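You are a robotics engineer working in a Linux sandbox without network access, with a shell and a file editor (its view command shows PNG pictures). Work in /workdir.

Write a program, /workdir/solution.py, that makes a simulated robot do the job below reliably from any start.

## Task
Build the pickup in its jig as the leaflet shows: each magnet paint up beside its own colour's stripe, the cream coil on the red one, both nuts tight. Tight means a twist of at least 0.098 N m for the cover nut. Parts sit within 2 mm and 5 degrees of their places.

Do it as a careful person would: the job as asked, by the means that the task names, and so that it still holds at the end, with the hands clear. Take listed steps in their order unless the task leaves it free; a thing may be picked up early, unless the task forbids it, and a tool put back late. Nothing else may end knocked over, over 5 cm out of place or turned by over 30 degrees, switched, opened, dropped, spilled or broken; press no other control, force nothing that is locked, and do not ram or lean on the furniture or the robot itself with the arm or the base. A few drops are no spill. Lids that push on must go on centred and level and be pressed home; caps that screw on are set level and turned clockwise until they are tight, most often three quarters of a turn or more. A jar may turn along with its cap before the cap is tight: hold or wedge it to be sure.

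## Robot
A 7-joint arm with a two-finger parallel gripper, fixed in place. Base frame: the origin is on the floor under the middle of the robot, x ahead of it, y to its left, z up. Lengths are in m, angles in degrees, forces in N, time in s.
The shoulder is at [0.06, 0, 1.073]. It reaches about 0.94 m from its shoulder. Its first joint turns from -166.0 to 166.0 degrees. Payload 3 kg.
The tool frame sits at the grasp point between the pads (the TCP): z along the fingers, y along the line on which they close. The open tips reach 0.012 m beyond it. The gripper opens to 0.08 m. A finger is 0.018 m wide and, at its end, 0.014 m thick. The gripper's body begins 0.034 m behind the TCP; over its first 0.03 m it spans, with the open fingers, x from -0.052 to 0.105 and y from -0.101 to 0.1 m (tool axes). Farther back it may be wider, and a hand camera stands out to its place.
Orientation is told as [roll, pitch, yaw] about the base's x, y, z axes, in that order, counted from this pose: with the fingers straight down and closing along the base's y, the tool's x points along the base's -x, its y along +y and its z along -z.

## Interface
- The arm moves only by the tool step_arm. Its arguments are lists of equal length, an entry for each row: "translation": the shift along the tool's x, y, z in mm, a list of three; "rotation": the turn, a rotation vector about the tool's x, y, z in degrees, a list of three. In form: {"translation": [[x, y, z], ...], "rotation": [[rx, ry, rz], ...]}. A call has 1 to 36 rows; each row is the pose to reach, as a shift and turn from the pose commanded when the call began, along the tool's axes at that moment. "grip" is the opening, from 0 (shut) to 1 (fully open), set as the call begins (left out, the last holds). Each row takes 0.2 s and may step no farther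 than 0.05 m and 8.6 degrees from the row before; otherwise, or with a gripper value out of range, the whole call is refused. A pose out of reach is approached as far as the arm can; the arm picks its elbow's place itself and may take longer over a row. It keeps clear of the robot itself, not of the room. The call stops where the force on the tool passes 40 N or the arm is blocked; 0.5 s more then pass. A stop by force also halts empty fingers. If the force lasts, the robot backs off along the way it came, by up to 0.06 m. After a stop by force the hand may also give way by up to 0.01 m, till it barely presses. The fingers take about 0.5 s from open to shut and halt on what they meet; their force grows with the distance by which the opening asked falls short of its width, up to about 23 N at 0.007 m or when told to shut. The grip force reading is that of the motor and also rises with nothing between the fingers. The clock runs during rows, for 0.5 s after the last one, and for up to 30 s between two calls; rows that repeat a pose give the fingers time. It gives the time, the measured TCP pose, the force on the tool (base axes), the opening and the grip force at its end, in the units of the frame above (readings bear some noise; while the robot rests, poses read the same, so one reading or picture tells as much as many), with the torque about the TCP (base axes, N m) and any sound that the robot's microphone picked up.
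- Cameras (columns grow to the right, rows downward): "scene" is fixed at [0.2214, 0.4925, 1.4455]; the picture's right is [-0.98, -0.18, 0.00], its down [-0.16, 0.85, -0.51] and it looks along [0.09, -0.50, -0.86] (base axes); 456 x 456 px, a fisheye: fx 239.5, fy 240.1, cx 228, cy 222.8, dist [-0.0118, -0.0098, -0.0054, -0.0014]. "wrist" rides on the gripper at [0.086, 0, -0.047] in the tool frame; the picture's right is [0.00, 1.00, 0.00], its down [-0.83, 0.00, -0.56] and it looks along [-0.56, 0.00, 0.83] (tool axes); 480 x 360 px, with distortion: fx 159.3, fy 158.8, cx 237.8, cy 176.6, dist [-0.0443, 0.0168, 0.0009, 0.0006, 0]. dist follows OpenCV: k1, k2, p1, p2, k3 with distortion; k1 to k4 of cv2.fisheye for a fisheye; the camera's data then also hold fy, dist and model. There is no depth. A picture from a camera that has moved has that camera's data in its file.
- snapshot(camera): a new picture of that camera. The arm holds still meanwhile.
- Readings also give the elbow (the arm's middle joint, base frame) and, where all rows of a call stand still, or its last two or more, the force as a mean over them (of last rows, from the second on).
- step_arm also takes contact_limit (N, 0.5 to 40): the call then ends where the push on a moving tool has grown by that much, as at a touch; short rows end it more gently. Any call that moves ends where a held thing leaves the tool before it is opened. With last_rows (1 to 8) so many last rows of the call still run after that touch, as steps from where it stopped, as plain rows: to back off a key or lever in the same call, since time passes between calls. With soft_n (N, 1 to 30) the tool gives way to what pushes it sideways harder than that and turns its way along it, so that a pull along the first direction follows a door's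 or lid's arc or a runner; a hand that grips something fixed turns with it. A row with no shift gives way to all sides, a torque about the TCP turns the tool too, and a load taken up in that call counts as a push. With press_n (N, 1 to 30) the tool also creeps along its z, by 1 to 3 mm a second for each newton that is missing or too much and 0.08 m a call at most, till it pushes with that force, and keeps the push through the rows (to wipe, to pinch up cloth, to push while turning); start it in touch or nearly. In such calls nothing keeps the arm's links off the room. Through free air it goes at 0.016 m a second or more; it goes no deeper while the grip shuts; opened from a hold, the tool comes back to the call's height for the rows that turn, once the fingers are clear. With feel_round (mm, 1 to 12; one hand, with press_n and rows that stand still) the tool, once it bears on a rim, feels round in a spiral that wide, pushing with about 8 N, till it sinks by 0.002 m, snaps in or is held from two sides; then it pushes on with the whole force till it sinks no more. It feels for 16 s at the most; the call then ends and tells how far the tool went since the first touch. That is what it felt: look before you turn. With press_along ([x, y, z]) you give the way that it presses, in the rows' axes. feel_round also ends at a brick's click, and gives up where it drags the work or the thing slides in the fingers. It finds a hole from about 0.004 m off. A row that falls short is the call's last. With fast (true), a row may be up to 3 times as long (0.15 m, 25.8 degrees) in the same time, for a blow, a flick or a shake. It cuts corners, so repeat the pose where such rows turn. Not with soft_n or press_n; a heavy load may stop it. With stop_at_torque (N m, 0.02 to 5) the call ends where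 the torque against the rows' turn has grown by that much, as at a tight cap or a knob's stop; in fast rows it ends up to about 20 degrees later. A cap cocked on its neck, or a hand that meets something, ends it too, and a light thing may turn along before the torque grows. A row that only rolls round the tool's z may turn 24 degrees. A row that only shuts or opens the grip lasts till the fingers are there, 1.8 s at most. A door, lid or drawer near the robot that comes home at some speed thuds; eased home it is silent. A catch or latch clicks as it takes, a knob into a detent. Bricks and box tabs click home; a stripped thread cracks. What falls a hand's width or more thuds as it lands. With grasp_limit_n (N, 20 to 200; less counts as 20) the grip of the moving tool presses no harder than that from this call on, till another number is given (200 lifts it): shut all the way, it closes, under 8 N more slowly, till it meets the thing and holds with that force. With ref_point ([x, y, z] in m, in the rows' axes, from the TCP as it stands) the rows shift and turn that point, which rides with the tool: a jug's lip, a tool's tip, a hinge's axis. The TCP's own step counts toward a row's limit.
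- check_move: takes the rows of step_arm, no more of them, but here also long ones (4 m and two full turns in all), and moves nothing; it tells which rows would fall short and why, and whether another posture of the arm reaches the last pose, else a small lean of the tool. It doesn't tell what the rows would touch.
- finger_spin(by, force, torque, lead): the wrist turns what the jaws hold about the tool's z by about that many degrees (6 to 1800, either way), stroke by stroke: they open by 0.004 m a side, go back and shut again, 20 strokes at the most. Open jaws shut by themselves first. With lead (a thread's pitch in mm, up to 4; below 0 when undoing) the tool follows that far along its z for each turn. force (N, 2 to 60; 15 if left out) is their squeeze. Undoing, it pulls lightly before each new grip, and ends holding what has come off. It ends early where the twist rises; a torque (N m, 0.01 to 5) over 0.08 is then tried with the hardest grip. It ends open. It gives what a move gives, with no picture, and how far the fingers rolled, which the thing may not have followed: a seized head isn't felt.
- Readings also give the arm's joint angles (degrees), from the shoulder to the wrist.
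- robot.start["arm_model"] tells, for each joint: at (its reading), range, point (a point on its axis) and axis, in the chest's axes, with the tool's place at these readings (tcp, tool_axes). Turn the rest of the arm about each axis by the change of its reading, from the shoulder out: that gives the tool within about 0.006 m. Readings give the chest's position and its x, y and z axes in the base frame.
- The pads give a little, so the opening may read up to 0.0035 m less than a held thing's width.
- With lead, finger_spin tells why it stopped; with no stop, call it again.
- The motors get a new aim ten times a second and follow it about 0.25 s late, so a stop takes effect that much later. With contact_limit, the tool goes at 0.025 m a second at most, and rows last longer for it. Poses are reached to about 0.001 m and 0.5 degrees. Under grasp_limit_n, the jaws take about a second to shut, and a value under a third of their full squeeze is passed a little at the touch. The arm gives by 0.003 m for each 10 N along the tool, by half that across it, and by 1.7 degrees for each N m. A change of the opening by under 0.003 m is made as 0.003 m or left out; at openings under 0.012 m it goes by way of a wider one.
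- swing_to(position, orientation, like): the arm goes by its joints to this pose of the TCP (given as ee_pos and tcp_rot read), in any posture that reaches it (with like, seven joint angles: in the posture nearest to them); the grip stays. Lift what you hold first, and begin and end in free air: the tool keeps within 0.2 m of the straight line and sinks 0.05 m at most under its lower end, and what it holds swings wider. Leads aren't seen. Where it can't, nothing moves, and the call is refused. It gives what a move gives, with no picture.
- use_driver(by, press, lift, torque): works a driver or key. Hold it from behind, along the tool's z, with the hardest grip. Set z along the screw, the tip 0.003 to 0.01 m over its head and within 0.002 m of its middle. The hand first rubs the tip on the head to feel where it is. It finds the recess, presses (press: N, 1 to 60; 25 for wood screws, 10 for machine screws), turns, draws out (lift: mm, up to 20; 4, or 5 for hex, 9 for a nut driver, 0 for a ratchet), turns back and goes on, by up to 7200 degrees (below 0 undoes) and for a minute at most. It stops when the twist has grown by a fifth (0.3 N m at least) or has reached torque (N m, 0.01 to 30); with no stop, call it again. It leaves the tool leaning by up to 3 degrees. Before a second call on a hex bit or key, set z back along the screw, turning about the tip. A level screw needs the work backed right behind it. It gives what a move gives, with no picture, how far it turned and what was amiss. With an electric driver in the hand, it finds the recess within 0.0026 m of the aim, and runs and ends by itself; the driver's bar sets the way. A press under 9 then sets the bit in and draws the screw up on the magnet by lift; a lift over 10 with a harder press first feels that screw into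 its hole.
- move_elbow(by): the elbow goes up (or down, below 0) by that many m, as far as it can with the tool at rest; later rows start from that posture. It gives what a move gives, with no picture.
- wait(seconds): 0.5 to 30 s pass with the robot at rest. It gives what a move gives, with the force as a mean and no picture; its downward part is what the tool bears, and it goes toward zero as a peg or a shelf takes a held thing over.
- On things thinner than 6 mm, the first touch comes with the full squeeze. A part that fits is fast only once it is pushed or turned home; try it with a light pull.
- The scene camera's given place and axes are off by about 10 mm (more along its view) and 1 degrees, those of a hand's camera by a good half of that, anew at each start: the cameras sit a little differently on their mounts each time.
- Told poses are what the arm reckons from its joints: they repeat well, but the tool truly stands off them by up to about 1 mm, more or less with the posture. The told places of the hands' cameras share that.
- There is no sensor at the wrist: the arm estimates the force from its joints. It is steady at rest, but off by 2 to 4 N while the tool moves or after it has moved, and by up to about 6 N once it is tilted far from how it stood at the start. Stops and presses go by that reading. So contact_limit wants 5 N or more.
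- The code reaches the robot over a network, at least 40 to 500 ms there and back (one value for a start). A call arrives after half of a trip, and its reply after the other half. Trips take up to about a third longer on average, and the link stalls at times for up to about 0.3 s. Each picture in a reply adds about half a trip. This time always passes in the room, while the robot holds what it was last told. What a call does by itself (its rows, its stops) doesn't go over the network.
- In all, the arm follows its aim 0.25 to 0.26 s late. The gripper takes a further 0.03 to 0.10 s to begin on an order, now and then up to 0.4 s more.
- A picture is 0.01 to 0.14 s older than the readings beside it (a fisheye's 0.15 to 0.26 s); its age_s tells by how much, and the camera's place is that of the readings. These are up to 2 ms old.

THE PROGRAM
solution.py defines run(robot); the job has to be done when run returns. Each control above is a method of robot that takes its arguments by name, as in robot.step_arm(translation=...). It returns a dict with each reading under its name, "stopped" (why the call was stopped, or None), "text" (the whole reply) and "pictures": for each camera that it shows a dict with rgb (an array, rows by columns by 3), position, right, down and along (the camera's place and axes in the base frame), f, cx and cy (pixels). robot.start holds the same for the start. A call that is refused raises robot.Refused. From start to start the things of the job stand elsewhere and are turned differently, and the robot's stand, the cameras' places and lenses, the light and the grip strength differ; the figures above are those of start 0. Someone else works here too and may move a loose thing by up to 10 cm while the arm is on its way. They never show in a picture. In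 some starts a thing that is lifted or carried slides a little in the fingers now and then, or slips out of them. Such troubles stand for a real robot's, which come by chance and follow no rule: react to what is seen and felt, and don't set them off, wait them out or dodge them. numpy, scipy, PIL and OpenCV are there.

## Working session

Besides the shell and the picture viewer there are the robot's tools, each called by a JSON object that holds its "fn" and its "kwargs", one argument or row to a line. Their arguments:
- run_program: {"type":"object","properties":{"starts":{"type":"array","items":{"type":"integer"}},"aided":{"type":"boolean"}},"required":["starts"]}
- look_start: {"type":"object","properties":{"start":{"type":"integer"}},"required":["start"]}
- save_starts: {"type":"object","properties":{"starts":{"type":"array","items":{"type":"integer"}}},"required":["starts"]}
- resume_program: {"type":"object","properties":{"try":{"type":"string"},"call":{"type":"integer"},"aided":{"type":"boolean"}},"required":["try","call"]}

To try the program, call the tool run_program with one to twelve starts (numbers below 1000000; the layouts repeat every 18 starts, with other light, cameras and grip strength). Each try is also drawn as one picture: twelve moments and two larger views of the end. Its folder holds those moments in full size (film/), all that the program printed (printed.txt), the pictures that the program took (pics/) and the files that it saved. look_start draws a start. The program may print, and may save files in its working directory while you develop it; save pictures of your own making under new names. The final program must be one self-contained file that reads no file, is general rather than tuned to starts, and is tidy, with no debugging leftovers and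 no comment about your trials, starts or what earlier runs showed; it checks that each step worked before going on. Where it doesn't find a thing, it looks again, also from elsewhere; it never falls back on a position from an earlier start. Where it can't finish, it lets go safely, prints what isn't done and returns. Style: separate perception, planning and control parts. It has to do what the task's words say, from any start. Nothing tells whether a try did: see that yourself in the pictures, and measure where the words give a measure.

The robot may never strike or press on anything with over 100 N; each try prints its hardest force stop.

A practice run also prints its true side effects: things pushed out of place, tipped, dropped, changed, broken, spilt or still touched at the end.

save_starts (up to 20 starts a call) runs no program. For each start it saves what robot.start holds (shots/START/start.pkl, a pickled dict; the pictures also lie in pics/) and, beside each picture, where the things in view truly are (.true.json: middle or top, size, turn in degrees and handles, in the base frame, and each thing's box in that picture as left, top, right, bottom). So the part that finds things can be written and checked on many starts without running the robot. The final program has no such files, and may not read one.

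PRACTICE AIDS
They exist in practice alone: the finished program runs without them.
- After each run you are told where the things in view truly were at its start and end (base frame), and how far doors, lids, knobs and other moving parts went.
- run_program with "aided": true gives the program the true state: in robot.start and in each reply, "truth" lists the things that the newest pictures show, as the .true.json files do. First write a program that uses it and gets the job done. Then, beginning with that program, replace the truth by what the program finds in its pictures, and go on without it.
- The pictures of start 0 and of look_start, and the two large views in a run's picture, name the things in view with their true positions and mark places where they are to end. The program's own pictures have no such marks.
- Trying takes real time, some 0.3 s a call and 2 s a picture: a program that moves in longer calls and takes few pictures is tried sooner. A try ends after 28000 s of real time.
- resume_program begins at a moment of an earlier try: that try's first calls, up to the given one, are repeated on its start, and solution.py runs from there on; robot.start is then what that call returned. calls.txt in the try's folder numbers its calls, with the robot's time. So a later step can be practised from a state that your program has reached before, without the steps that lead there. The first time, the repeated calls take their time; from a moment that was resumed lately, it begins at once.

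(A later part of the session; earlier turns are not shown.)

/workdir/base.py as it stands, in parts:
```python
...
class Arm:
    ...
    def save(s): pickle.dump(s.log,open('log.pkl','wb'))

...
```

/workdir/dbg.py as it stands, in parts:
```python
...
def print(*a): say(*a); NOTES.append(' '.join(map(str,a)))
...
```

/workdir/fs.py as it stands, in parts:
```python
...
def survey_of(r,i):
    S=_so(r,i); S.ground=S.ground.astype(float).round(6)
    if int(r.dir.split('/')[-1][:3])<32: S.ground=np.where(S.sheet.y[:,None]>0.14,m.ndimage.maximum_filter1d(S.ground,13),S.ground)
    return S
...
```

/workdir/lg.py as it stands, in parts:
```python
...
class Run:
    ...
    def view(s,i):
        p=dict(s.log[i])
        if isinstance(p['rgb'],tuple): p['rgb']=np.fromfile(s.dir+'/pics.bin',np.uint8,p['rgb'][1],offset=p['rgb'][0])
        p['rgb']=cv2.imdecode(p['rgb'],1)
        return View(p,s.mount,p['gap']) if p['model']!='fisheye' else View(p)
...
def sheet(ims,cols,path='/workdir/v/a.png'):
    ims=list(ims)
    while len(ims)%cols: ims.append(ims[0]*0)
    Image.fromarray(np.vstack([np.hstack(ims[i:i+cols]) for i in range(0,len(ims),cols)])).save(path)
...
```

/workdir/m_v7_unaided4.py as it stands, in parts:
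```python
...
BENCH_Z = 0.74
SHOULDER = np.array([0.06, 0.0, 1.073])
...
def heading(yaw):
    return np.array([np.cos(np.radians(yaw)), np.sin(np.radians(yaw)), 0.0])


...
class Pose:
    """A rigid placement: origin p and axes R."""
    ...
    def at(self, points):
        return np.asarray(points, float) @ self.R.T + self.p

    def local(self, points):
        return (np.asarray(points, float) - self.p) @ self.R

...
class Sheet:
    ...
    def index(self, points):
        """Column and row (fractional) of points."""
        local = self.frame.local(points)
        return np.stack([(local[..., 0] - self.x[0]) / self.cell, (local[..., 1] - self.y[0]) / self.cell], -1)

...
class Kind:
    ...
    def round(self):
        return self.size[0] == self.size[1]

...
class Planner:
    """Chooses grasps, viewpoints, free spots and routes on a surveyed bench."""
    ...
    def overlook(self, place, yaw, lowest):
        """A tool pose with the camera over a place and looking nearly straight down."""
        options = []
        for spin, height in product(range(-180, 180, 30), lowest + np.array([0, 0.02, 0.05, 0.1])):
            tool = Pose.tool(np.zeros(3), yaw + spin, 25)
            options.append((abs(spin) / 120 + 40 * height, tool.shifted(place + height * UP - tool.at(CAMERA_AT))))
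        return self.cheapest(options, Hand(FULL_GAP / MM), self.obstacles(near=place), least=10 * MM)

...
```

```bash
cd /workdir; n=$(grep -n "stops short" runs/048_start122/trace.txt | head -1 | cut -d: -f1); sed -n "$((n-75)),$((n+50))p" runs/048_start122/trace.txt | cut -c1-230
```

```text
[1380|550]  touch 0.5
[1392|554] tick_off pole piece(-18, 12.8, 8)
[1392|554] fetch pole piece(-18, -12.8, 8)
[1392|554]  visit pole piece[  81. -127.  -12.]b2.42
[1394|555]      seen pole piece 1 shown 0.94 moved [ 0.4 -0.1] 0.0 | true [ 0.2 -1.9  0. ]  tilt 0
[1396|556]       seen pole piece 2 shown 0.92 moved [-0.  -0.3] 0.0 | true [ 0.2 -1.7  0. ]  tilt 0
[1399|557]    lower off [ 0.31 -0.07 -0.3 ]
[1401|558]     gap 8.5 N 35.5 grasp [ 0.   0.  25.3] tilt 0
[1403|558] DROP pole piece [ 3. 19. 49.]
[1404|558] Setback: dropped
[1404|558] recover
[1407|558]  retrieve
[1428|568]      NOT FOUND pole piece [(-256, -36, -2, 0), (-77, -86, -2, 0), (-60, -151, -7, 90), (-35, -12, 18, 0), (-35, 14, 18, 0), (-17, 13, 18, 0), (2, 13, 18, 180), (128, 92, -2, 0)]
[1428|568]  look_over_bench
[1428|568]   straighten_arm
[1475|589]  [('cover', 215, 25, -12, 2.07), ('magne', -225, 64, -12, 1.73), ('nut', 51, 114, -12, 1.99), ('nut', 274, 113, -12, 1.98), ('pole ', -344, -108, -12, 2.52), ('pole ', 127, 91, -12, 2.41), ('pole ', -78, -86, -12, 2.35)
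[1475|589]    FOUND pole piece [-0. 14. 32.] upright z [0. 0. 1.] bench False down False | true [ -0.5  -2.  -14. ] tilt 180 yaw -7
[1475|589]  retrieve
[1496|599]      NOT FOUND pole piece [(-256, -36, -2, 0), (-77, -86, -2, 0), (-60, -151, -7, 90), (-35, -12, 18, 0), (-35, 14, 18, 0), (-17, 13, 18, 0), (2, 13, 18, 180), (128, 92, -2, 0)]
[1496|599] fetch pole piece(-18, -12.8, 8)
[1496|599]  visit pole piece[127.  91. -12.]b2.41
[1498|600]      seen pole piece 1 shown 0.94 moved [0.5 0.6] 0.0 | true [ 0.1 -1.1  0. ]  tilt 0
[1500|601]       seen pole piece 2 shown 0.90 moved [-0.1 -0.2] 0.0 | true [ 0.3 -1.   0. ]  tilt 0
[1503|602]    lower off [-0.05  0.5   0.24]
[1505|603]     gap 8.5 N 36.1 grasp [ 0.   0.  25.3] tilt 0
[1506|603] insert pole piece(-18, -12.8, 8)
[1508|604]    held pole piece [ 0.9 -0.4 -0.3] tilt 0 vs 0 
[1510|605]     held pole piece [ 0.8  0.2 -0.5] tilt 0 vs 0 
[1510|605]  lower off [-0.1  -0.18 -0.46]
[1517|606]      ! step_arm stopped in row 12: the force on the tool changed by as much as was ask F [-0.1, -1.0, 2.3] gap 0.0 []
[1518|607]   lower off [0.27 0.39 3.53]
[1518|607]  touch 0.3
[1530|611] tick_off pole piece(-18, -12.8, 8)
[1530|611] fetch pole piece(0, 12.8, 8)
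[1530|611]  visit pole piece[-78. -86. -12.]b2.35
[1532|612]      seen pole piece 1 shown 0.94 moved [-0.4 -0.1] 0.0 | true [-0.1 -0.9  0. ]  tilt 0
[1534|613]       seen pole piece 2 shown 0.90 moved [-0.4 -0.1] 0.0 | true [ 0.3 -0.9  0. ]  tilt 0
[1537|614]    lower off [ 0.   -0.14  0.5 ]
[1539|615]     gap 8.5 N 35.6 grasp [ 0.   0.  25.3] tilt 0
[1541|615] DROP pole piece [91. 51. 33.]
[1542|615] Setback: dropped
[1542|615] recover
[1545|615]  retrieve
[1566|625]      FOUND pole piece [115.  66.  -7.] sideways z [-0.87  0.49 -0.  ] bench True down False | true [-0.3 -0.7  0.3] tilt 90 yaw 87
[1566|625]   visit lying pole piece[115.  66. -12.]b3.00
[1568|626]       seen lying pole piece 1 shown 0.72 moved [0.2 1.7] -7.3 | true [-0.6 -2.4  0.2] -86.2 tilt 90
[1568|626]  look_over_bench
[1568|626]   straighten_arm
[1615|647]  [('cover', 215, 25, -12, 2.02), ('magne', -225, 64, -12, 1.75), ('nut', 51, 114, -12, 1.98), ('nut', 275, 113, -12, 1.93), ('pole ', -344, -108, -12, 2.45), ('pole ', -256, -38, -12, 2.27), ('pole ', -327, -6, -12, 2.2
[1615|647]    NOT FOUND pole piece [(-343, -108, -2, 0), (-327, -5, -2, 0), (-256, -36, -2, 0), (-60, -151, -7, 90), (-35, -12, 18, 0), (-35, 14, 18, 0), (-17, -12, 18, 0), (-17, 14, 18, 0), (1, 13, 18, 180), (116, 66, -7, 90)]
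[1615|647] fetch pole piece(0, 12.8, 8)
[1615|647]  visit pole piece[-344. -108.  -12.]b2.45
[1617|648]      seen pole piece 1 shown 0.94 moved [-0.5  0.8] 0.0 | true [ 0.5 -1.3  0. ]  tilt 0
[1617|648]  move_aside pole piece[-344. -108.  -12.]b2.45
[1619|649]        seen pole piece 2 shown 0.84 moved [1.3 1.1] 0.0 | true [-0.7 -2.4  0. ]  tilt 0
[1622|650]     lower off [-0.36 -0.07  0.24]
[1624|651]      gap 8.2 N 36.1 grasp [-0.6 -1.1 25.2] tilt 6
[1625|651]   set_down
[1627|652]      held pole piece [ 0.  -1.3 -0. ] tilt 0 vs 0 
[1628|652]       ! step_arm stopped in row 7: the force on the tool changed by as much as was aske F [-0.2, -1.5, 2.1] gap 0.0082 []
[1629|653]       held pole piece [ 0.1 -1.3  0.1] tilt 0 vs 0 
[1629|653]    lower off [-0.28  0.05  0.57]
[1632|653]  visit pole piece[-300. -180.  -12.]b3.00
[1634|654]      seen pole piece 1 shown 0.94 moved [-1.2  0.9] 0.0 | true [ 0.5 -1.   0. ]  tilt 0
[1636|655]       seen pole piece 2 shown 0.92 moved [-0.  -0.1] 0.0 | true [ 0.5 -0.9  0. ]  tilt 0
[1639|656]    lower off [ 0.51  0.23 -0.43]
[1641|657]     gap 8.2 N 36.2 grasp [ 0.   0.  25.3] tilt 0
[1642|657] insert pole piece(0, 12.8, 8)
[1644|658]    held pole piece [1.4 0.5 0.5] tilt 0 vs 0 
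[1645|658]     ! step_arm stopped in row 6: the force on the tool changed by as much as was aske F [0.0, -0.6, 2.3] gap 0.0082 []
[1646|659]     held pole piece [1.  0.1 0.5] tilt 0 vs 0 
[1646|659]  lower off [ 0.8   0.41 12.51]
[1646|659]  feel_in
[1647|659]     ! step_arm  F [-0.9, -0.7, 6.8] gap 0.0085 ['the tool went since the first touch: [-0.0007, 0.0011, -0.0018]']
[1648|660]     held pole piece [ 1.2  0.1 -1.4] tilt 1 vs 0 
[1648|660] Setback: the pole piece stops short of its seat
[1648|660] recover
[1649|660]  set_down
[1651|661]     held pole piece [ 1.8 -0.1 -1.3] tilt 1 vs 0 
[1653|662]      held pole piece [ 0.6  0.1 -1.2] tilt 1 vs 0 
[1653|662]   lower off [-0.01 -0.39 -0.74]
[1656|662]  look_over_bench
[1656|662]   straighten_arm
[1703|683]  [('cover', 215, 25, -12, 2.04), ('magne', -225, 64, -12, 1.74), ('nut', 51, 114, -12, 2.01), ('nut', 274, 113, -12, 2.0), ('pole ', 0, -105, -12, 2.45), ('pole ', -256, -38, -12, 2.31), ('pole ', -327, -6, -12, 2.22), 
[1703|683]    NOT FOUND pole piece [(-327, -5, -2, 0), (-256, -36, -2, 0), (-60, -151, -7, 90), (-35, -12, 18, 0), (-35, 13, 18, 0), (-17, -12, 18, 0), (-17, 13, 18, 0), (1, 13, 18, 180), (2, -105, -2, 0), (116, 66, -7, 90)]
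[1703|683] fetch pole piece(0, 12.8, 8)
[1703|683]  visit pole piece[   0. -105.  -12.]b2.45
[1705|684]      seen pole piece 1 shown 0.95 moved [0.3 0.1] 0.0 | true [-0.2 -2.1  0. ]  tilt 0
[1707|685]       seen pole piece 2 shown 0.91 moved [-0.1 -0.3] 0.0 | true [-0.1 -1.8  0. ]  tilt 0
[1710|686]    lower off [0.32 0.05 0.25]
[1712|687]     gap 8.2 N 36.7 grasp [ 0.   0.  25.3] tilt 0
[1713|687] insert pole piece(0, 12.8, 8)
[1715|688]    held pole piece [0.9 0.3 0.5] tilt 1 vs 0 
[1716|688]     ! step_arm stopped in row 7: the force on the tool changed by as much as was aske F [1.0, -1.0, 2.8] gap 0.0082 []
[1717|689]     held pole piece [1.1 0.1 0.3] tilt 1 vs 0 
[1717|689]  lower off [ 0.78  0.56 12.26]
[1717|689]  feel_in
[1718|689]     ! step_arm  F [-1.7, 0.4, 7.1] gap 0.0082 ['the tool went since the first touch: [0.0013, 0.0021, -0.0001]']
[1719|690]     held pole piece [ 2.  -0.3  0.2] tilt 2 vs 0 
[1719|690] Setback: the pole piece stops short of its seat
[1719|690] recover
[1720|690]  set_down
[1722|691]     held pole piece [ 0.3 -1.6  0.7] tilt 2 vs 0 
[1723|691]      ! step_arm stopped in row 6: the force on the tool changed by as much as was aske F [-0.4, 0.0, 2.3] gap 0.0082 []
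[1724|692]      held pole piece [ 0.2 -0.9 -0. ] tilt 2 vs 0 
[1724|692]   lower off [ 0.27 -0.1   0.49]
[1727|692]  look_over_bench
[1727|692]   straighten_arm
[1774|713]  [('cover', 215, 25, -12, 2.06), ('magne', -225, 64, -12, 1.76), ('nut', 274, 113, -12, 2.03), ('nut', 51, 113, -12, 1.98), ('pole ', 0, -105, -12, 2.59), ('pole ', -256, -38, -12, 2.34), ('pole ', -327, -6, -12, 2.21),
[1774|713]    NOT FOUND pole piece [(-327, -5, -2, 0), (-256, -36, -2, 0), (-60, -151, -7, 90), (-35, -12, 18, 0), (-35, 13, 18, 0), (-17, -12, 18, 0), (-17, 13, 18, 0), (1, -105, -2, 0), (1, 14, 18, 180), (116, 66, -7, 90)]
[1774|713] fetch pole piece(0, 12.8, 8)
[1774|713]  visit pole piece[   0. -105.  -12.]b2.59
[1776|714]      seen pole piece 1 shown 0.95 moved [-0.3  0.1] 0.0 | true [ 0.4 -1.1  0. ]  tilt 0
[1778|715]       seen pole piece 2 shown 0.89 moved [ 0.1 -0.2] 0.0 | true [ 0.4 -0.9  0. ]  tilt 0
[1781|716]    lower off [-0.25  0.21 -0.4 ]
[1783|717]     gap 8.5 N 36.0 grasp [ 0.   0.  25.3] tilt 0
[1784|717] insert pole piece(0, 12.8, 8)
[1786|718]    held pole piece [ 1.5 -0.5 -0.1] tilt 0 vs 0 
[1787|718]     ! step_arm stopped in row 6: the force on the tool changed by as much as was aske F [0.2, -0.4, 2.1] gap 0.0085 []
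[1788|719]     held pole piece [ 1.8 -0.2  0.1] tilt 0 vs 0 
[1788|719]  lower off [ 0.51  1.12 12.14]
[1788|719]  feel_in
[1789|719]     ! step_arm  F [2.1, -0.9, 6.0] gap 0.0085 ['the tool went since the first touch: [-0.0017, 0.0011, -0.0002]']
[1790|720]     held pole piece [ 1.8 -0.4 -0. ] tilt 3 vs 0 
[1790|720] Setback: the pole piece stops short of its seat
[1790|720] recover
```

```bash
cd /workdir; cat lg.py fs.py; cat src/p6_find.py
```

```text
import pickle,glob,sys,time
import numpy as np, cv2
from PIL import Image
import m
from m import *
np.set_printoptions(suppress=True,precision=3,linewidth=200)
KINDS={k.name:k for k in vars(m).values() if isinstance(k,Kind)}
NAME={BASEPLATE:'baseplate',RED_MAGNET:'red magnet',BLUE_MAGNET:'blue magnet',CREAM_COIL:'cream coil',BLACK_COIL:'black coil',COVER:'pickup cover',REST:'magnet rest',HOLDER:'pole holder',NUT:'cover nut',POLE:'pole piece',LYING_POLE:'pole piece'}
class Run:
    def __init__(s,n,start=None):
        s.dir=sorted(glob.glob(f'/workdir/runs/{n:03d}_start{"*" if start is None else start}'))[0] if isinstance(n,int) else n
        s.log,s.ev=pickle.load(open(s.dir+'/log.pkl','rb'))
        j=[e for e in s.ev if e[0]=='jig']
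        s.mount,s.jig=(j[-1][1],Pose.level(j[-1][2],j[-1][3])) if j else (np.zeros(7),None)
        s.raw=M=np.r_[s.mount,0,0,0]; s.mount=Mount(CAMERA_AT+M[7:10],Pose(M[:3],Rotation.from_rotvec(M[3:6]).as_matrix()),M[6])
    def view(s,i):
        p=dict(s.log[i])
        if isinstance(p['rgb'],tuple): p['rgb']=np.fromfile(s.dir+'/pics.bin',np.uint8,p['rgb'][1],offset=p['rgb'][0])
        p['rgb']=cv2.imdecode(p['rgb'],1)
        return View(p,s.mount,p['gap']) if p['model']!='fisheye' else View(p)
    def load(s,i):
        l=s.log[i]['load']; return l and Thing(KINDS[l[0]],Pose(l[1],l[2]))
    def seen(s):
        for e in s.ev:
            if e[0]=='seen': yield dict(i=e[1]-1,n=e[2],kind=KINDS[e[3]],before=Pose(e[4],e[5]),pose=Pose(e[6],e[7]),shown=e[8],tag=e[9],truth=e[10])
def crop(view,p,half=24,zoom=6,marks=(),gain=1.0,label=None):
    c=np.round(view.project(np.array(p))).astype(int)
    M=np.array([[zoom,0,zoom*(half-c[0])+zoom/2-.5],[0,zoom,zoom*(half-c[1])+zoom/2-.5]],float)
    im=cv2.warpAffine(np.clip(view.rgb*gain,0,255).astype(np.uint8),M,(2*half*zoom,)*2,flags=cv2.INTER_CUBIC)
    for pts,col in marks:
        for q in view.project(np.array(pts)).reshape(-1,2): cv2.circle(im,tuple(np.round(M[:,:2]@q+M[:,2]).astype(int)),1,col,-1)
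    im=np.ascontiguousarray(im[::-1,::-1])
    if label is not None: cv2.putText(im,str(label),(3,14),0,0.45,(255,255,0),1)
    return im
def sheet(ims,cols,path='/workdir/v/a.png'):
    ims=list(ims)
    while len(ims)%cols: ims.append(ims[0]*0)
    Image.fromarray(np.vstack([np.hstack(ims[i:i+cols]) for i in range(0,len(ims),cols)])).save(path)
def survey_of(r,i,built=()):
    e=[e for e in r.ev if e[0]=='survey' and e[1]<=i+1][-1]
    S=Survey.__new__(Survey); S.sheet=Sheet(bench_frame(r.jig),0.51,0.30,1.5*MM); S.ground,S.front=e[2],e[3]
    S.things=[Thing(KINDS[n],Pose(p,R),b) for n,p,R,b in e[4]]
    S.built=[t for t in S.things if t.kind is not JIG and t.belief==1 and flat_distance(t.pose.p,r.jig.p)<0.07]
    return S
from lg import *
import os
def searches(kinds=None,pat='runs/0[2-9]*'):
    for d in sorted(glob.glob(pat)):
        if not os.path.exists(d+'/log.pkl'): continue
        try: r=Run('/workdir/'+d)
        except Exception: continue
        for e in r.ev:
            if e[0]=='find' and (kinds is None or e[3] in kinds) and len(e)>8 and r.jig and any(x[0]=='survey' and x[1]<=e[1] for x in r.ev): yield r,e
def rebuild(r,e):
    S=survey_of(r,e[1]); S.things=[Thing(KINDS[n],Pose(p,R),b) for n,p,R,b,_ in e[5]]; S.built=[t for t,x in zip(S.things,e[5]) if x[4]]
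    i=e[1]-1; work=[]; views=[]
    if 'search' not in r.log[i]['tag']: return None
    while r.log[i]['tag'].endswith('search/look_over_work'): work.insert(0,i); i-=1
    while r.log[i]['tag'].endswith('search/look_round'): views.insert(0,i); i-=1
    rec=m.Record([r.view(i) for i in range(e[7]-4,e[7])],[])
    X=Search(S,Sheet(Pose.level(e[4]),0.2,0.2,MM),[r.view(i) for i in views],[r.view(i) for i in work],rec)
    tr=[t for p in r.log[e[1]-10:e[1]+2] for t in p['truth'] or [] if t['name']==NAME[KINDS[e[3]]]]
    return X,tr,views+work
_so=survey_of
def survey_of(r,i):
    S=_so(r,i); S.ground=S.ground.astype(float).round(6)
    if int(r.dir.split('/')[-1][:3])<32: S.ground=np.where(S.sheet.y[:,None]>0.14,m.ndimage.maximum_filter1d(S.ground,13),S.ground)
    return S
def rated(X,kind,f):
    (b,),(s,)=X.shown(kind.skin(),f.middle.p[None],f.middle.R[None]); return 'borne %d spoken %d rate %d'%(b,s,X.rate(kind,f.middle.p[None],f.middle.R[None])[0])
# ======================================================================================
# Perception: finding the parts on the bench
# ======================================================================================

def materials_of(tint):
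    """How much each cell looks like each material, from its tint relative to the bare bench."""
    light, red, blue = np.moveaxis(tint, -1, 0)
    warm = red - blue
    grey = ramp(warm, 0.15, 0.3) * ramp(-warm, -1.0, -0.8)
    layers = {
        "pale": grey * ramp(light, -0.35, 0.05),
        "dark": grey * ramp(-light, 0.0, 0.3),
        "steel": grey * ramp(light, -0.55, -0.25),
        "wood": ramp(warm, 0.7, 0.9) * ramp(-red, -1.1, -0.8),
        "brass": ramp(-blue, 0.5, 0.7) * ramp(-red, -0.9, -0.7),
        "red": ramp(red, 0.8, 1.2),
        "blue": ramp(-warm, 0.35, 0.65),
    }
    layers["wood or paint"] = np.minimum(ramp(warm, 0.6, 0.8) + layers["blue"], 1.0)
    return layers


class Mosaic:
    """Several views laid on one sheet; at the right height (mm over the bench) they agree on what lies there."""

    def __init__(self, views, sheet):
        self.views, self.sheet = views, sheet
        self.ranges = np.array([np.linalg.norm(sheet.points - view.camera.p, axis=-1) for view in views], np.float32)

    def tints(self, height):
        for view in self.views:
            colours, seen = self.sheet.lay(view, BENCH_Z + height * MM)
            yield tint_of(colours) - view.bench_tint, seen

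    @lru_cache(12)
    def materials(self, height, voters=5):
        """What the nearest views agree on."""
        tints, seen = map(np.array, zip(*self.tints(height)))
        nearest = np.argsort(np.where(seen, self.ranges, np.inf), 0)
        turns = np.arange(voters)[:, None, None] % np.maximum(seen.sum(0), 1)
        votes = np.take_along_axis(tints, np.take_along_axis(nearest, turns, 0)[..., None], 0)
        return materials_of(np.sort(votes, 0)[voters // 2] * seen.any(0)[..., None])

    @lru_cache(16)
    def clear(self, height):
        """The cells through which some view shows the bare bench."""
        bare = np.any([seen & (ranges < 0.45) & (np.abs(cv2.blur(tint[..., 1] - tint[..., 2], (3, 3))) < 0.15)
                       for (tint, seen), ranges in zip(self.tints(height), self.ranges)], 0)
        return self.sheet.opened(bare, 4 * MM)

    def rings(self, height, radius):
        """For each cell, how well the edges round it follow a circle, whatever their contrast."""
        cell = self.sheet.cell / MM
        grain, total = 0.0, 0.05
        for (tint, seen), ranges in zip(self.tints(height), self.ranges):
            smooth = cv2.GaussianBlur(tint * np.float32([1, 2.5, 2.5]), (0, 0), 0.7 / cell)
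            down, across = np.gradient(smooth, cell, axis=(0, 1))
            slope, weight = across + 1j * down, seen * (0.15 / ranges) ** 3
            grain = grain + weight * (slope ** 2).sum(2) / ((np.abs(slope) ** 2).sum(2) + 0.025 ** 2)
            total = total + weight
        steps = np.arange(-int((radius + 2) / cell), int((radius + 2) / cell) + 1) * cell
        around = steps + 1j * steps[:, None]
        band = np.exp(-0.5 * ((np.abs(around) - radius) / 0.6) ** 2)
        kernel = band / band.sum() * np.exp(2j * np.angle(around))
        return sum(cv2.filter2D(part(grain / total), -1, part(kernel)) for part in (np.real, np.imag))

    def find(self, kind, support, allowed=True, count=1):
        """The likeliest things of a kind that stand `support` mm over the bench, on the allowed cells."""
        height, level = support + kind.face, BENCH_Z + support * MM
        if kind is POLE:
            return [Thing(kind, Pose.level(self.sheet.points[spot]).at_height(level), 3 * score)
                    for score, spot in self.sheet.peaks(self.rings(height, 4.6) * allowed, count, 9 * MM)]
        shown = allowed & ~self.clear(height) if kind.small else allowed
        placements = self.sheet.search(
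            {material: self.materials(height)[material] * shown for _, material, *_ in kind.pattern},
            lambda mean: sum(weight * mean(*term) for weight, *term in kind.pattern),
            [0] if kind.round else range(0, 180, 10 if kind.small else 6), count, apart=0.9 * kind.size[1] * MM)
        things = []
        for score, pose in placements:
            face = pose.at_height(BENCH_Z + height * MM).p
            views = sorted((view for view in self.views if view.sees(face)),
                           key=lambda view: np.linalg.norm(view.camera.p - face))[:4]
            if score > 0.3 and views:
                pose, met = fit_pose(views, kind.outline, pose.at_height(level),
                                     (3, 3, 0, 0, 0, 0 if kind.round else 6), (3.5, 2.5, 1.5))
                things.append(Thing(kind, pose, score + met))
        return things


class Survey:
    """What a set of views shows of the bench: the loose parts, and the height of whatever else is there."""

    CREDIBLE, CERTAIN = 1.1, 1.7
    TALLEST = 0.27
    CARDS_FROM, CARD_SLOPE = 0.14, 1.4    # behind this line stand the leaflets, leaning back

    def __init__(self, views, jig, built, wanted, phantoms, earlier):
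        self.sheet = Sheet(bench_frame(jig), 0.51, 0.30, 1.5 * MM)
        self.mosaic = Mosaic(views, self.sheet)
        self.front = int(np.median(np.argmax(self.mosaic.clear(0), 0)))
        self.built, self.phantoms = built, phantoms
        self.things = [Thing(JIG, jig.at_height(BENCH_Z)), *built]
        for kind in (HOLDER, COVER, BASEPLATE, CREAM_COIL, BLACK_COIL, *MAGNETS):
            if kind in wanted or kind is HOLDER:
                self.find_large(kind)
        self.find_rest()
        self.ground = self.measure_ground()
        self.find_small([NUT], wanted.count(NUT))
        self.find_small([POLE, LYING_POLE], wanted.count(POLE))
        if earlier:    # what has come since is a fallen part
            self.ground = np.minimum(self.ground, earlier.ground)

    @cached_property
    def clutter(self):
        """Points on the tops and sides of all that is no known part, and along the bench's front edge."""
        tops = np.dstack([self.sheet.points[..., :2], ndimage.maximum_filter(self.ground, 3)])[::3, ::3]
        points = [tops[tops[..., 2] > BENCH_Z], self.sheet.points[self.front, ::3]]
        for z in BENCH_Z + np.arange(0.012, self.TALLEST, 0.012):
            higher = tops[..., 2] > z
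            points.append(tops[higher & ~ndimage.binary_erosion(higher, border_value=1)] * (1, 1, 0) + z * UP)
        return np.vstack(points)

    def depth(self, points):
        """How far behind the bench's front edge points are."""
        return self.sheet.frame.local(points)[..., 1] - self.sheet.y[self.front]

    @property
    def loose(self):
        return [thing for thing in self.things if thing.kind not in (JIG, HOLDER) and thing not in self.built]

    def of_kind(self, *kinds):
        return [thing for thing in self.things if thing.kind in kinds]

    def keep(self, found, count):
        """Adds the most credible finds, of which no two share a spot; each time one proved false, it takes more."""
        kept = []
        for thing in sorted(found, key=lambda thing: -thing.belief):
            false = sum(thing.kind is other.kind and flat_distance(thing.pose.p, other.pose.p) < 6 * MM
                        for other in self.phantoms)
            if (thing.belief > self.CREDIBLE + false * (self.CERTAIN - self.CREDIBLE)
                    and all(flat_distance(thing.pose.p, other.pose.p) > 9.4 * MM for other in kept)):
                kept.append(thing)
        self.things += kept[:count]

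    def find_large(self, kind):
        allowed = ~footprints(self.things, self.sheet) & (self.depth(self.sheet.points) > 0)
        supports = (0, REST.size[2]) if kind in MAGNETS else (0,)
        self.keep([thing for support in supports for thing in self.mosaic.find(kind, support, allowed)], 1)

    def find_rest(self):
        """The rest lies squarely under the magnets while both are on it; they hide much of it then."""
        raised = [thing.pose for thing in self.loose if thing.kind in MAGNETS and thing.pose.p[2] > BENCH_Z]
        allowed = ~footprints([thing for thing in self.things if thing.kind not in MAGNETS], self.sheet)
        if len(raised) == 2:
            middle = Pose((raised[0].p + raised[1].p) / 2, raised[0].R).at_height(BENCH_Z)
            self.things.append(Thing(REST, middle))
        else:
            self.keep(self.mosaic.find(REST, 0, allowed), 1)

    def find_small(self, kinds, count):
        """Small parts may be on the bench, on the jig, or on or in the holder."""
        if not count:
            return
        open_ground = self.sheet.shrunk(self.ground == BENCH_Z, 6 * MM) & (self.mosaic.ranges.min(0) < 0.34)
        places = [(self.mosaic, 0, open_ground & ~footprints(self.things, self.sheet, 1.0))]
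        for base in self.of_kind(JIG, HOLDER):
            length, width, height = base.kind.size
            sheet = Sheet(base.pose, (length + 30) * MM / 2, (width + 30) * MM / 2, MM)
            mosaic = Mosaic(self.mosaic.views, sheet)
            allowed = base.footprint(sheet, 2.0) & ~footprints([t for t in self.things if t is not base], sheet)
            places += [(mosaic, support, allowed) for support in ((10, height) if base.kind is HOLDER else (height,))]
        self.keep([thing for kind in kinds for mosaic, support, allowed in places
                   if kind.round or support == 0
                   for thing in mosaic.find(kind, support, allowed, count + 2 if kind.round else 4)], count + 2)

    def measure_ground(self):
        """Heights of all that is bigger than a nut and no known part, carved out by the lines of sight."""
        bulk = ~self.mosaic.clear(0) & ~footprints(self.things, self.sheet, 6.0)
        bulk[:self.front + 6] = False
        bulk = standing = self.sheet.opened(bulk, 14 * MM)
        heights = np.zeros(bulk.shape)
        for height in (20, 40, 60, 90, 130):
            heights[standing] = height * MM
            standing = standing & ~self.mosaic.clear(height)
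        heights[standing] = self.TALLEST
        behind, cells = self.sheet.y[:, None] > self.CARDS_FROM, np.cumsum(bulk, 0)
        cells -= np.maximum.accumulate(cells * ~(bulk | behind), 0)
        cards = np.minimum(self.CARD_SLOPE * self.sheet.cell * cells, self.TALLEST) * bulk
        heights = np.where(behind, ndimage.maximum_filter1d(cards, 13), heights)
        heights[:self.front] = -BENCH_Z
        return BENCH_Z + heights


POLE_GLINT = 1.1 * MM    # a pole's near bevel shines and its far one is hidden, so its top seems this much nearer


def recognise(thing, views):
    """The pose in which close views show a thing near where it is thought to be, and how well they do (0 to 1)."""
    kind = thing.kind
    if kind is POLE:
        sheet = Sheet(thing.pose, 14 * MM, 14 * MM, 0.2 * MM)
        near = np.hypot(*np.meshgrid(sheet.x, sheet.y)) < 5 * MM
        pole, = Mosaic(views, sheet).find(kind, (thing.pose.p[2] - BENCH_Z) / MM, near)
        towards = heading(bearing(np.mean([view.camera.p for view in views], 0) - pole.pose.p))
        return Pose(pole.pose.p - POLE_GLINT * towards, thing.pose.R), pole.belief / 3
    return fit_pose(views, kind.outline, thing.pose, (10, 10, 0, 0, 0, 0 if kind.round else 10), (5, 3, 2, 1.5))


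def rounder_ahead(coil, view):
    """From a view over a coil's middle: how much fuller the corners at its -x end are than those at its +x end."""
    fuller = 0.0
    for x, y in product((-1, 1), repeat=2):
        outward = heading(bearing((x, y)))
        points = [[(47.65 * x, 11.2 * y, 14.2) - depth * outward + aside * np.cross(UP, outward)
                   for aside in (-1.5, 0, 1.5)] for depth in (0.4, 3.1, 5.8)]
        outside, corner, inside = view.sample(view.project(coil.pose.at(np.array(points) * MM))).mean(1)
        fuller -= x * np.clip((corner - outside) @ (inside - outside) / (((inside - outside) ** 2).sum() + 1), 0, 1)
    return fuller


def seated_pose(thing, views):
    """The pose in which the views show a large part in its seat; None if they don't."""
    outline = studs_outline if thing.kind is BASEPLATE else thing.kind.outline
    pose, met = fit_pose(views, outline, thing.pose, (3, 3, 0, 0, 0, 3), (5, 3, 2, 1.5))
    near = flat_distance(pose.p, thing.pose.p) < 2 * MM and pose.angle_to(thing.pose) < 3
    return pose if near and met > (0.2 if thing.kind is COVER else 0.45) else None
```

```bash
cd /workdir; cat res.py; echo ----; cat at.py; echo ----; grep -n -E "topple|FOUND|Setback|DROP|blocked" runs/048_start120/trace.txt | cut -c1-200 | head -60
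```

```text
def restore(j,path,upto):
    log,ev=pickle.load(open(path+'/log.pkl','rb')); KINDS={k.name:k for k in globals().values() if isinstance(k,Kind)}
    e=[e for e in ev if e[0]=='jig'][-1]; j.arm.mount=e[1]; j.jig=Pose.level(e[2],e[3])
    f=[e for e in ev if e[0]=='find' and log[e[1]-1]['call']<=upto][-1]; sv=[e for e in ev if e[0]=='survey' and e[1]<=f[1]][-1]
    def view(i):
        p=dict(log[i])
        if isinstance(p['rgb'],tuple): p['rgb']=np.fromfile(path+'/pics.bin',np.uint8,p['rgb'][1],offset=p['rgb'][0])
        p['rgb']=cv2.imdecode(p['rgb'],1); return View(p,j.arm.mount,p['gap'])
    S=Survey.__new__(Survey); S.sheet=Sheet(bench_frame(j.jig),0.51,0.30,1.5*MM); S.ground,S.front=sv[2].astype(float).round(6),sv[3]; S.things=[]; S.built=j.built
    for n,p,R,b,built in f[5]:
        t=Thing(KINDS[n],Pose(p,R),b); S.things.append(t)
        if built: j.built.append(t); j.todo.remove(min((s for s in j.todo if s.kind is t.kind),key=lambda s:flat_distance(j.jig.at(np.array(s.at)*MM),p)))
    j.survey=S; j.planner=Planner(S,j.arm.snags); j.record=_Record([view(i) for i in range(f[7]-4,f[7])],[])
    return KINDS[f[3]],Pose(f[8][0],f[8][1]) if f[8] else Pose(f[4])
GO_ON=False; SNAGS=lambda j:[]
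def run(robot):
    np.set_printoptions(suppress=True, precision=4, linewidth=200)
    TAP[0]=Tap(robot); j=JOB[0]=Job(TAP[0])
    try:
        kind,place=restore(j,*RESUME); j.arm.look(); j.arm.look()
        j.arm.snags+=SNAGS(j); j.retrieve(kind,place)
        if GO_ON: j.run()
    except Exception: traceback.print_exc(file=TRACE)
    finally:
        EVENTS.append(('jig',j.arm.mount,j.jig.p,j.jig.yaw)); PICS.close(); pickle.dump((LOG,EVENTS),open('log.pkl','wb'))
----
RESUME=('/workdir/runs/031_start1025',1056)
GO_ON=True
_restore=restore
def restore(*a):
    k,p=_restore(*a); return k,Pose(p.p,turn('yz',(90,TOPYAW)))
TOPYAW=224
----
27:[115|51] Setback: the baseplate has slipped from the fingers
30:[139|61]      FOUND baseplate [  34. -108.   -5.] upright z [0. 0. 1.] bench True down False | true [ 2.2  0.1 10.9] tilt 0 yaw 0
60:[242|102] DROP red magnet [10.  0. 40.]
61:[243|102] Setback: dropped
64:[267|112]      FOUND red magnet [ 4.  4. 17.] upright z [0. 0. 1.] bench False down False | true [ 1.3 -0.1 -0.2] tilt 7 yaw 0
70:[276|115] Setback: the red magnet has slipped from the fingers
73:[300|125]      FOUND red magnet [  46. -128.   -9.] upright z [ 0. -0. -1.] bench True down True | true [ 1.1 -0.6 -0. ] tilt 180 yaw 0
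81:[336|140]      FOUND red magnet [  43. -165.   -9.] upright z [ 0.  0. -1.] bench True down True | true [ 1.8 -1.2 -0. ] tilt 180 yaw 0
84:[369|153]      FOUND red magnet [ -24. -166.   -9.] upright z [0. 0. 1.] bench True down False | true [ 1. -0. -0.] tilt 0 yaw 0
112:[463|191] DROP blue magnet [-106.   43.   34.]
113:[464|191] Setback: dropped
116:[488|201]      FOUND blue magnet [-101.   43.    3.] upright z [0. 0. 1.] bench False down False | true [-0.5  0.5 -1. ] tilt 6 yaw 0
122:[497|204] Setback: the blue magnet has slipped from the fingers
125:[521|214]      FOUND blue magnet [  20. -108.   -9.] upright z [0. 0. 1.] bench True down False | true [ 0.8 -0.7 -0. ] tilt 0 yaw 0
154:[617|253] DROP black coil [-19.  34.  35.]
155:[618|253] Setback: dropped
158:[642|263]      FOUND black coil [-10.  78.   1.] upright z [ 0.03 -0.1   0.99] bench False down False | true [-1.1 -1.8 -1.5] tilt 90 yaw 0
166:[678|278]      FOUND black coil [150.  42.  -1.] sideways z [-0.71  0.7  -0.  ] bench True down False | true [ 0.4  0.4 -0.2] tilt 90 yaw 0
167:[678|278]   topple
169:[708|290]      FOUND black coil [170.  43.  -1.] sideways z [ 0.72 -0.69  0.  ] bench True down False | true [ 0.6  0.6 -0.2] tilt 90 yaw 0
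170:[708|290]   topple
172:[738|302]      FOUND black coil [147.  43.  -1.] sideways z [ 0.72 -0.69  0.  ] bench True down False | true [ 0.7 -0.4 -0.2] tilt 90 yaw 0
173:[738|302]   topple
175:[768|314]      FOUND black coil [135.  42.  -1.] sideways z [ 0.73 -0.69  0.  ] bench True down False | true [ 0.9 -0.3 -0.2] tilt 90 yaw -1
176:[768|314]   topple
178:[798|326]      FOUND black coil [152.  43.  -1.] sideways z [ 0.73 -0.68  0.  ] bench True down False | true [ 0.3  0.  -0.2] tilt 90 yaw 0
179:[798|326]   topple
189:[860|352]    NOT FOUND black coil [(152, 15, -1, 90)]
190:[860|352]    NOT FOUND pole piece [(-299, 21, -2, 0), (-230, -192, -2, 0), (-209, 139, -2, 0), (-177, -176, -2, 0), (-68, -135, -2, 0), (-61, -197, -2, 0), (6, 224, -7, 90), (31, 105, -2, 0), (166
192:[860|352] Setback: no black coil is to be seen
197:[910|373]    FOUND black coil [151.  14.   6.] askew z [ 0.53 -0.52  0.68] bench False down False | true [ 1.9  0.2 -6.8] tilt 90 yaw 0
199:[931|383]      NOT FOUND black coil [(152, 15, -1, 90)]
200:[931|383]    NOT FOUND pole piece [(-230, -192, -2, 0), (-209, 139, -2, 0), (-177, -176, -2, 0), (-68, -135, -2, 0), (-61, -197, -2, 0), (6, 224, -7, 90), (31, 105, -2, 0), (166, -203, -2, 0)]
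202:[931|383] Setback: no black coil is to be seen
207:[981|404]    FOUND black coil [152.  14.   3.] askew z [ 0.53 -0.52  0.67] bench False down False | true [ 0.6  1.  -3.8] tilt 90 yaw 0
209:[1002|414]      NOT FOUND black coil [(152, 15, -1, 90)]
210:[1002|414]    NOT FOUND pole piece [(-230, -192, -2, 0), (-209, 139, -2, 0), (-177, -176, -2, 0), (-68, -135, -2, 0), (-61, -197, -2, 0), (6, 224, -7, 90), (31, 105, -2, 0), (166, -203, -2, 0)]
212:[1002|414] Setback: no black coil is to be seen
217:[1052|435]    NOT FOUND black coil [(152, 15, -1, 90)]
218:[1052|435]    NOT FOUND pole piece [(-299, 21, -2, 0), (-230, -192, -2, 0), (-209, 139, -2, 0), (-177, -176, -2, 0), (-68, -135, -2, 0), (-61, -197, -2, 0), (6, 224, -7, 90), (31, 105, -2, 0), (16
220:[1052|435] Setback: no black coil is to be seen
225:[1102|456]    FOUND black coil [151.  14.   3.] askew z [ 0.53 -0.53  0.67] bench False down False | true [ 1.5  0.6 -4.2] tilt 90 yaw 0
227:[1123|466]      NOT FOUND black coil [(152, 15, -1, 90)]
228:[1123|466]    NOT FOUND pole piece [(-230, -192, -2, 0), (-209, 139, -2, 0), (-177, -176, -2, 0), (-68, -135, -2, 0), (-61, -197, -2, 0), (6, 224, -7, 90), (31, 105, -2, 0), (166, -203, -2, 0)]
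230:[1123|466] Setback: no black coil is to be seen
235:[1173|487]    NOT FOUND black coil [(152, 15, -1, 90)]
236:[1173|487]    NOT FOUND pole piece [(-299, 21, -2, 0), (-230, -192, -2, 0), (-209, 139, -2, 0), (-177, -176, -2, 0), (-68, -135, -2, 0), (-61, -197, -2, 0), (6, 224, -7, 90), (31, 105, -2, 0), (16
238:[1173|487] Setback: no black coil is to be seen
243:[1223|508]    FOUND black coil [151.  12.   4.] askew z [ 0.46 -0.46  0.76] bench False down False | true [ 3.3  1.8 -4.8] tilt 90 yaw 0
245:[1244|518]      NOT FOUND black coil [(152, 15, -1, 90)]
246:[1244|518]    NOT FOUND pole piece [(-230, -192, -2, 0), (-209, 139, -2, 0), (-177, -176, -2, 0), (-68, -135, -2, 0), (-61, -197, -2, 0), (6, 224, -7, 90), (31, 105, -2, 0), (166, -203, -2, 0)]
248:[1244|518] Setback: no black coil is to be seen
253:[1294|539]    FOUND black coil [150.  14.   4.] askew z [ 0.49 -0.49  0.72] bench False down False | true [ 2.  -0.4 -5. ] tilt 90 yaw 0
255:[1315|549]      NOT FOUND black coil [(152, 15, -1, 90)]
256:[1315|549]    NOT FOUND pole piece [(-230, -192, -2, 0), (-209, 139, -2, 0), (-177, -176, -2, 0), (-68, -135, -2, 0), (-61, -197, -2, 0), (6, 224, -7, 90), (31, 105, -2, 0), (166, -203, -2, 0)]
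258:[1315|549] Setback: no black coil is to be seen
263:[1365|570]    NOT FOUND black coil [(152, 15, -1, 90)]
264:[1365|570]    NOT FOUND pole piece [(-299, 21, -2, 0), (-230, -192, -2, 0), (-209, 139, -2, 0), (-177, -176, -2, 0), (-68, -135, -2, 0), (-61, -197, -2, 0), (6, 224, -7, 90), (31, 105, -2, 0), (16
266:[1365|570] Setback: no black coil is to be seen
271:[1415|591]    NOT FOUND black coil [(152, 15, -1, 90)]
```

```bash
cd /workdir; n=$(grep -n "blocked" runs/048_start121/trace.txt | head -1 | cut -d: -f1); sed -n "$((n-22)),$((n+6))p" runs/048_start121/trace.txt | cut -c1-420; cat src/p5_parts.py | head -120
```

```text
[69|34]    NOT FOUND blue magnet [(-169, 85, 5, 0)]
[73|35]     ! step_arm stopped in row 12: the force on the tool changed by as much as was ask F [-0.4, 1.7, 2.0] gap 0.0 []
[74|36]  lower off [0.22 0.07 2.15]
[74|36] touch -1.1
[78|37] fetch baseplate(0, 0, 0)
[78|37]  visit baseplate[  75. -196.  -12.]b1.90
[80|38]      seen baseplate 1 shown 0.85 moved [-0.3 -0.3] 0.0 | true [-1.  -1.1  0. ] 0.4 tilt 0
[82|39]       seen baseplate 2 shown 0.73 moved [0.1 0.1] 0.0 | true [-1.1 -1.2  0. ] 0.4 tilt 0
[85|40]    lower off [0.47 0.2  0.59]
[87|41]     gap 52.6 N 41.1 grasp [26.   0.  19.3] tilt 0
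[89|41] DROP baseplate [ 15. -11.  32.]
[90|41] Setback: dropped
[90|41] recover
[93|41]  retrieve
[114|51]      FOUND baseplate [18. -9. 12.] upright z [0. 0. 1.] bench False down False | true [-5.2  0.3 10.9] tilt 8 yaw 5
[114|51]   lift_off
[119|53]    lower off [ 0.17  0.4  -0.42]
[122|54]    set_down
[124|55]       held baseplate [-1.5 -1.6  2. ] tilt 5 vs 0 yaw -179
[125|55]        ! step_arm stopped in row 6: the force on the tool changed by as much as was aske F [0.3, -1.3, 2.1] gap 0.0529 []
[126|56]        held baseplate [-1.3 -1.1  2.4] tilt 5 vs 0 yaw -179
[126|56]     lower off [-0.28 -0.05  4.79]
[132|57]       ! step_arm stopped in row 6: the arm was blocked; the commanded pose is now the m F [1.8, 3.7, 1.3] gap 0.0799 ['the wrist leant on something, up to 26 N']
[132|57] Setback: stopped in row 6: the arm was blocked; the commanded pose is now the measured one
[132|57] recover
[135|57]  look_over_bench
[135|57]   straighten_arm
[182|78]  [('cover', 193, 42, -12, 2.04), ('basep', -359, -102, -12, 1.9), ('cream', 212, -158, -12, 2.03), ('black', 178, -72, -12, 1.92), ('red m', -182, 34, 2, 1.71), ('blue ', -170, 86, 2, 1.7), ('magne', -176, 60, -12, 1.0), ('nut', 176, -17, -12, 2.08), ('nut', 112, 113, -12, 2.06), ('pole ', -264, -193, -12, 2.5), ('pole ', -30, -177, -12, 2.38), ('pole ', 43, -128, -12, 2.38), ('pole ', -78, 87, -12, 2.34), (
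[182|78]    NOT FOUND blue magnet [(-169, 85, 5, 0)]
# ======================================================================================
# Perception: what the parts look like (mm, from the middle of each part's underside)
# ======================================================================================

STUD_XS = (-61.0, 61.0)
ROW_Y = 12.8
HOLE_XS = (-36, -18, 0, 18, 36)


def studs_outline(eye):
    return joined([flanks(x, 0, 10, 23.1, 4.4, eye, YELLOWER) + ring(x, 0, 23.1, 4.4, YELLOWER).far_side(eye)
                   for x in STUD_XS])


def baseplate_outline(eye):
    rim = oblong(0, 0, 14.2, 100.6, 52.6, EITHER).far_side(eye)
    foot = oblong(0, 0, 0, 100.6, 52.6, EITHER).near_side(eye)
    return (rim.only((np.abs(rim.points[:, 0]) > 17 * MM) & (np.abs(rim.points[:, 1]) > 9 * MM))
            + foot.only(np.abs(foot.points[:, 1]) > 9 * MM) + studs_outline(eye))


def magnet_outline(paint):
    return lambda eye: oblong(0, 0, 6.1, 94.0, 19.4, paint)


def coil_outline(shade):
    def outline(eye):
        top = oblong(0, 0, 14.2, 95.3, 22.4, shade)
        top = top.only((np.abs(top.points[:, 0]) < 37 * MM) | (np.abs(top.points[:, 1]) < 3 * MM))
        holes = [ring(x, 0, 14.2, 4.95, DARKER) for x in HOLE_XS]
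        return joined([top if shade is BRIGHTER else top.far_side(eye)] + holes)
    return outline


def cover_outline(eye):
    sides = oblong(0, 0, 16.6, 105.1, 57.6, DARKER).far_side(eye) + oblong(0, 0, 0, 105.1, 57.6, DARKER).near_side(eye)
    holes = [ring(x, y, 16.6, 5.57, DARKER, 16) for x in HOLE_XS for y in (-ROW_Y, ROW_Y)]
    holes += [ring(x, 0, 16.6, 2.6, EITHER, 12) for x in STUD_XS]
    return joined([sides.only(np.abs(sides.points[:, 1]) > 17 * MM)] + holes)


def nut_outline(eye):
    return ring(0, 0, 11, 7.5, BRIGHTER + YELLOWER, 32) + ring(0, 0, 11, 2.2, DARKER, 12)


def tumbled_nut_outline(eye):
    """From the nut's middle, whichever way up it is."""
    face = np.copysign(5.5, eye[2])
    return (ring(0, 0, face, 7.5, EITHER) + ring(0, 0, face, 2.2, DARKER, 12)
            + ring(0, 0, -face, 7.5, EITHER).near_side(eye) + flanks(0, 0, -5.5, 5.5, 7.5, eye, YELLOWER))


def lying_pole_outline(eye):
    return oblong(0, 0, 7.5, 20, 7.2, WARMER)


def rest_outline(eye):
    return oblong(0, 0, 5, 120, 96, WARMER).far_side(eye) + oblong(0, 0, 0, 120, 96, WARMER).near_side(eye)


def holder_outline(eye):
    return joined([ring(k * 33, y, 16, 5.3, DARKER, 12) for k in range(-2, 3) for y in (-18, 18)])


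def bar(material, length, width):
    """Pattern of a bar: terms (weight, material, x, y, length, width)."""
    return [(1, material, 0, 0, length - 3, width - 3)] + [
        term for side in (-1, 1) for term in ((-0.3, material, 0, side * (width / 2 + 5), length, 4),
                                              (-0.2, material, side * (length / 2 + 5), 0, 4, width))]


def spot(material, diameter):
    """Pattern of a disc."""
    return [(1.45, material, 0, 0, 0.7 * diameter, 0.7 * diameter), (-1.5, material, 0, 0, 2 * diameter, 2 * diameter)]


@dataclass(frozen=True, eq=False)
class Kind:
    name: str
    size: tuple
    outline: object = None
    pattern: list = ()
    face: float = 15     # the height at which the pattern shows
    blocks: list = ()    # (x, y, length, width, top), where the plain box of `size` is too coarse
    body: tuple = ()     # its size without its ears

    @property
    def round(self):
        return self.size[0] == self.size[1]

    @property
    def small(self):
        return self.size[0] <= 20

    @property
    def part(self):
        """The kind of part that it is, however it lies."""
        return POLE if self is LYING_POLE else self

    @property
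    def solid(self):
        return self.blocks or [(0, 0, *self.size)]

    @cached_property
    def tops(self):
        """Points (m) spread over the upper faces."""
        points = np.array([(x + along, y + across, top) for x, y, length, width, top in self.solid
                           for along in np.linspace(-length / 2, length / 2, int(length / 3) + 2)
                           for across in np.linspace(-width / 2, width / 2, int(width / 3) + 2)])
        if self.round:
            points[:, :2] /= np.maximum(2 * np.linalg.norm(points[:, :2], axis=1, keepdims=True) / self.size[0], 1)
        return points * MM

    @property
    def half(self):
        """Half the size of the body, in m."""
        return np.array(self.body or self.size) * MM / 2

    @cache
    def skin(self, grown=0.0):
```

```bash
cd /workdir; cat > t80.py <<'E'
from fs import *
r=Run(48,121)
for i in (56,57,58): 
    p=r.log[i]; print(i,p['tag'],p['call'],p['joints'],p['aim'][0],Pose(*p['aim']).yaw,Pose(*p['aim']).tilt)
S=survey_of(r,56)
B=S.sheet.frame; print('bench',B.p,B.yaw,'jig',r.jig.p,r.jig.yaw)
g=np.clip((S.ground-BENCH_Z)/0.27*255,0,255).astype(np.uint8)[::-1]
g=cv2.cvtColor(g,cv2.COLOR_GRAY2RGB)
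P=Planner(S,[])
place=r.jig.at([-0.359,-0.102,-0.012])
for way in range(0,360,60):
    l=P.overlook(place+0.07*heading(way),P.bench.yaw+180,0.16)
    if l:
        print(way,B.local(l.p),round(l.yaw-B.yaw),B.local(l.at([0,0,-0.207])))
        c=S.sheet.index(l.p); cv2.circle(g,(int(c[0]),g.shape[0]-int(c[1])),3,(255,0,0),-1)
        c=S.sheet.index(l.at([0,0,-0.207])); cv2.circle(g,(int(c[0]),g.shape[0]-int(c[1])),3,(0,255,0),-1)
c=S.sheet.index(SHOULDER); print(B.local(SHOULDER))
ims=[np.ascontiguousarray(r.view(i).rgb.astype(np.uint8)) for i in (57,30)]
top=np.hstack(ims); g=cv2.resize(g,(960,int(960*g.shape[0]/g.shape[1])))
Image.fromarray(np.vstack([top,g])).save('v/a.png')
E
python t80.py; sed -n 128,136p runs/048_start121/calls.txt; ls runs/048_start121/film
```

```text
56 recover/retrieve/lift_off/set_down/lower 126 [84.1, 33.1, -6.4, 125.3, 9.9, 22.4, 24.6] [0.187 0.533 0.762] 44.82603344076088 0.0
57 recover/retrieve/search/look_round 131 [81.2, 33.0, 0.0, 109.8, -23.8, 55.2, -37.0] [0.195 0.554 0.821] 134.82603344076085 24.99999999999999
58 recover/look_over_bench 141 [57.1, 5.2, 21.8, 142.3, -3.7, 32.9, 37.0] [0.149 0.467 0.897] 44.82603344076088 0.0
bench [0.495 0.332 0.74 ] -45.17396655923912 jig [0.495 0.332 0.752] -45.17396655923912
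0 [-0.368 -0.052  0.081] 180 [-0.455 -0.052  0.269]
60 [-0.435 -0.034  0.081] 180 [-0.523 -0.034  0.269]
120 [-0.485 -0.084  0.081] 180 [-0.572 -0.084  0.269]
180 [-0.466 -0.152  0.081] 180 [-0.554 -0.152  0.269]
240 [-0.399 -0.17   0.081] 180 [-0.486 -0.17   0.269]
300 [-0.349 -0.12   0.081] 180 [-0.437 -0.12   0.269]
[-0.071 -0.542  0.333]
128 191.9 s step_arm
129 193.3 s step_arm
130 197.7 s step_arm
131 197.8 s snapshot
132 200.3 s step_arm
133 201.4 s step_arm
134 203.0 s step_arm
135 204.2 s step_arm
136 208.6 s step_arm
00_0s.png
01_70s.png
02_198s.png
03_397s.png
04_756s.png
05_1039s.png
06_1299s.png
07_1776s.png
08_2444s.png
09_3005s.png
10_3508s.png
11_3934s.png
```

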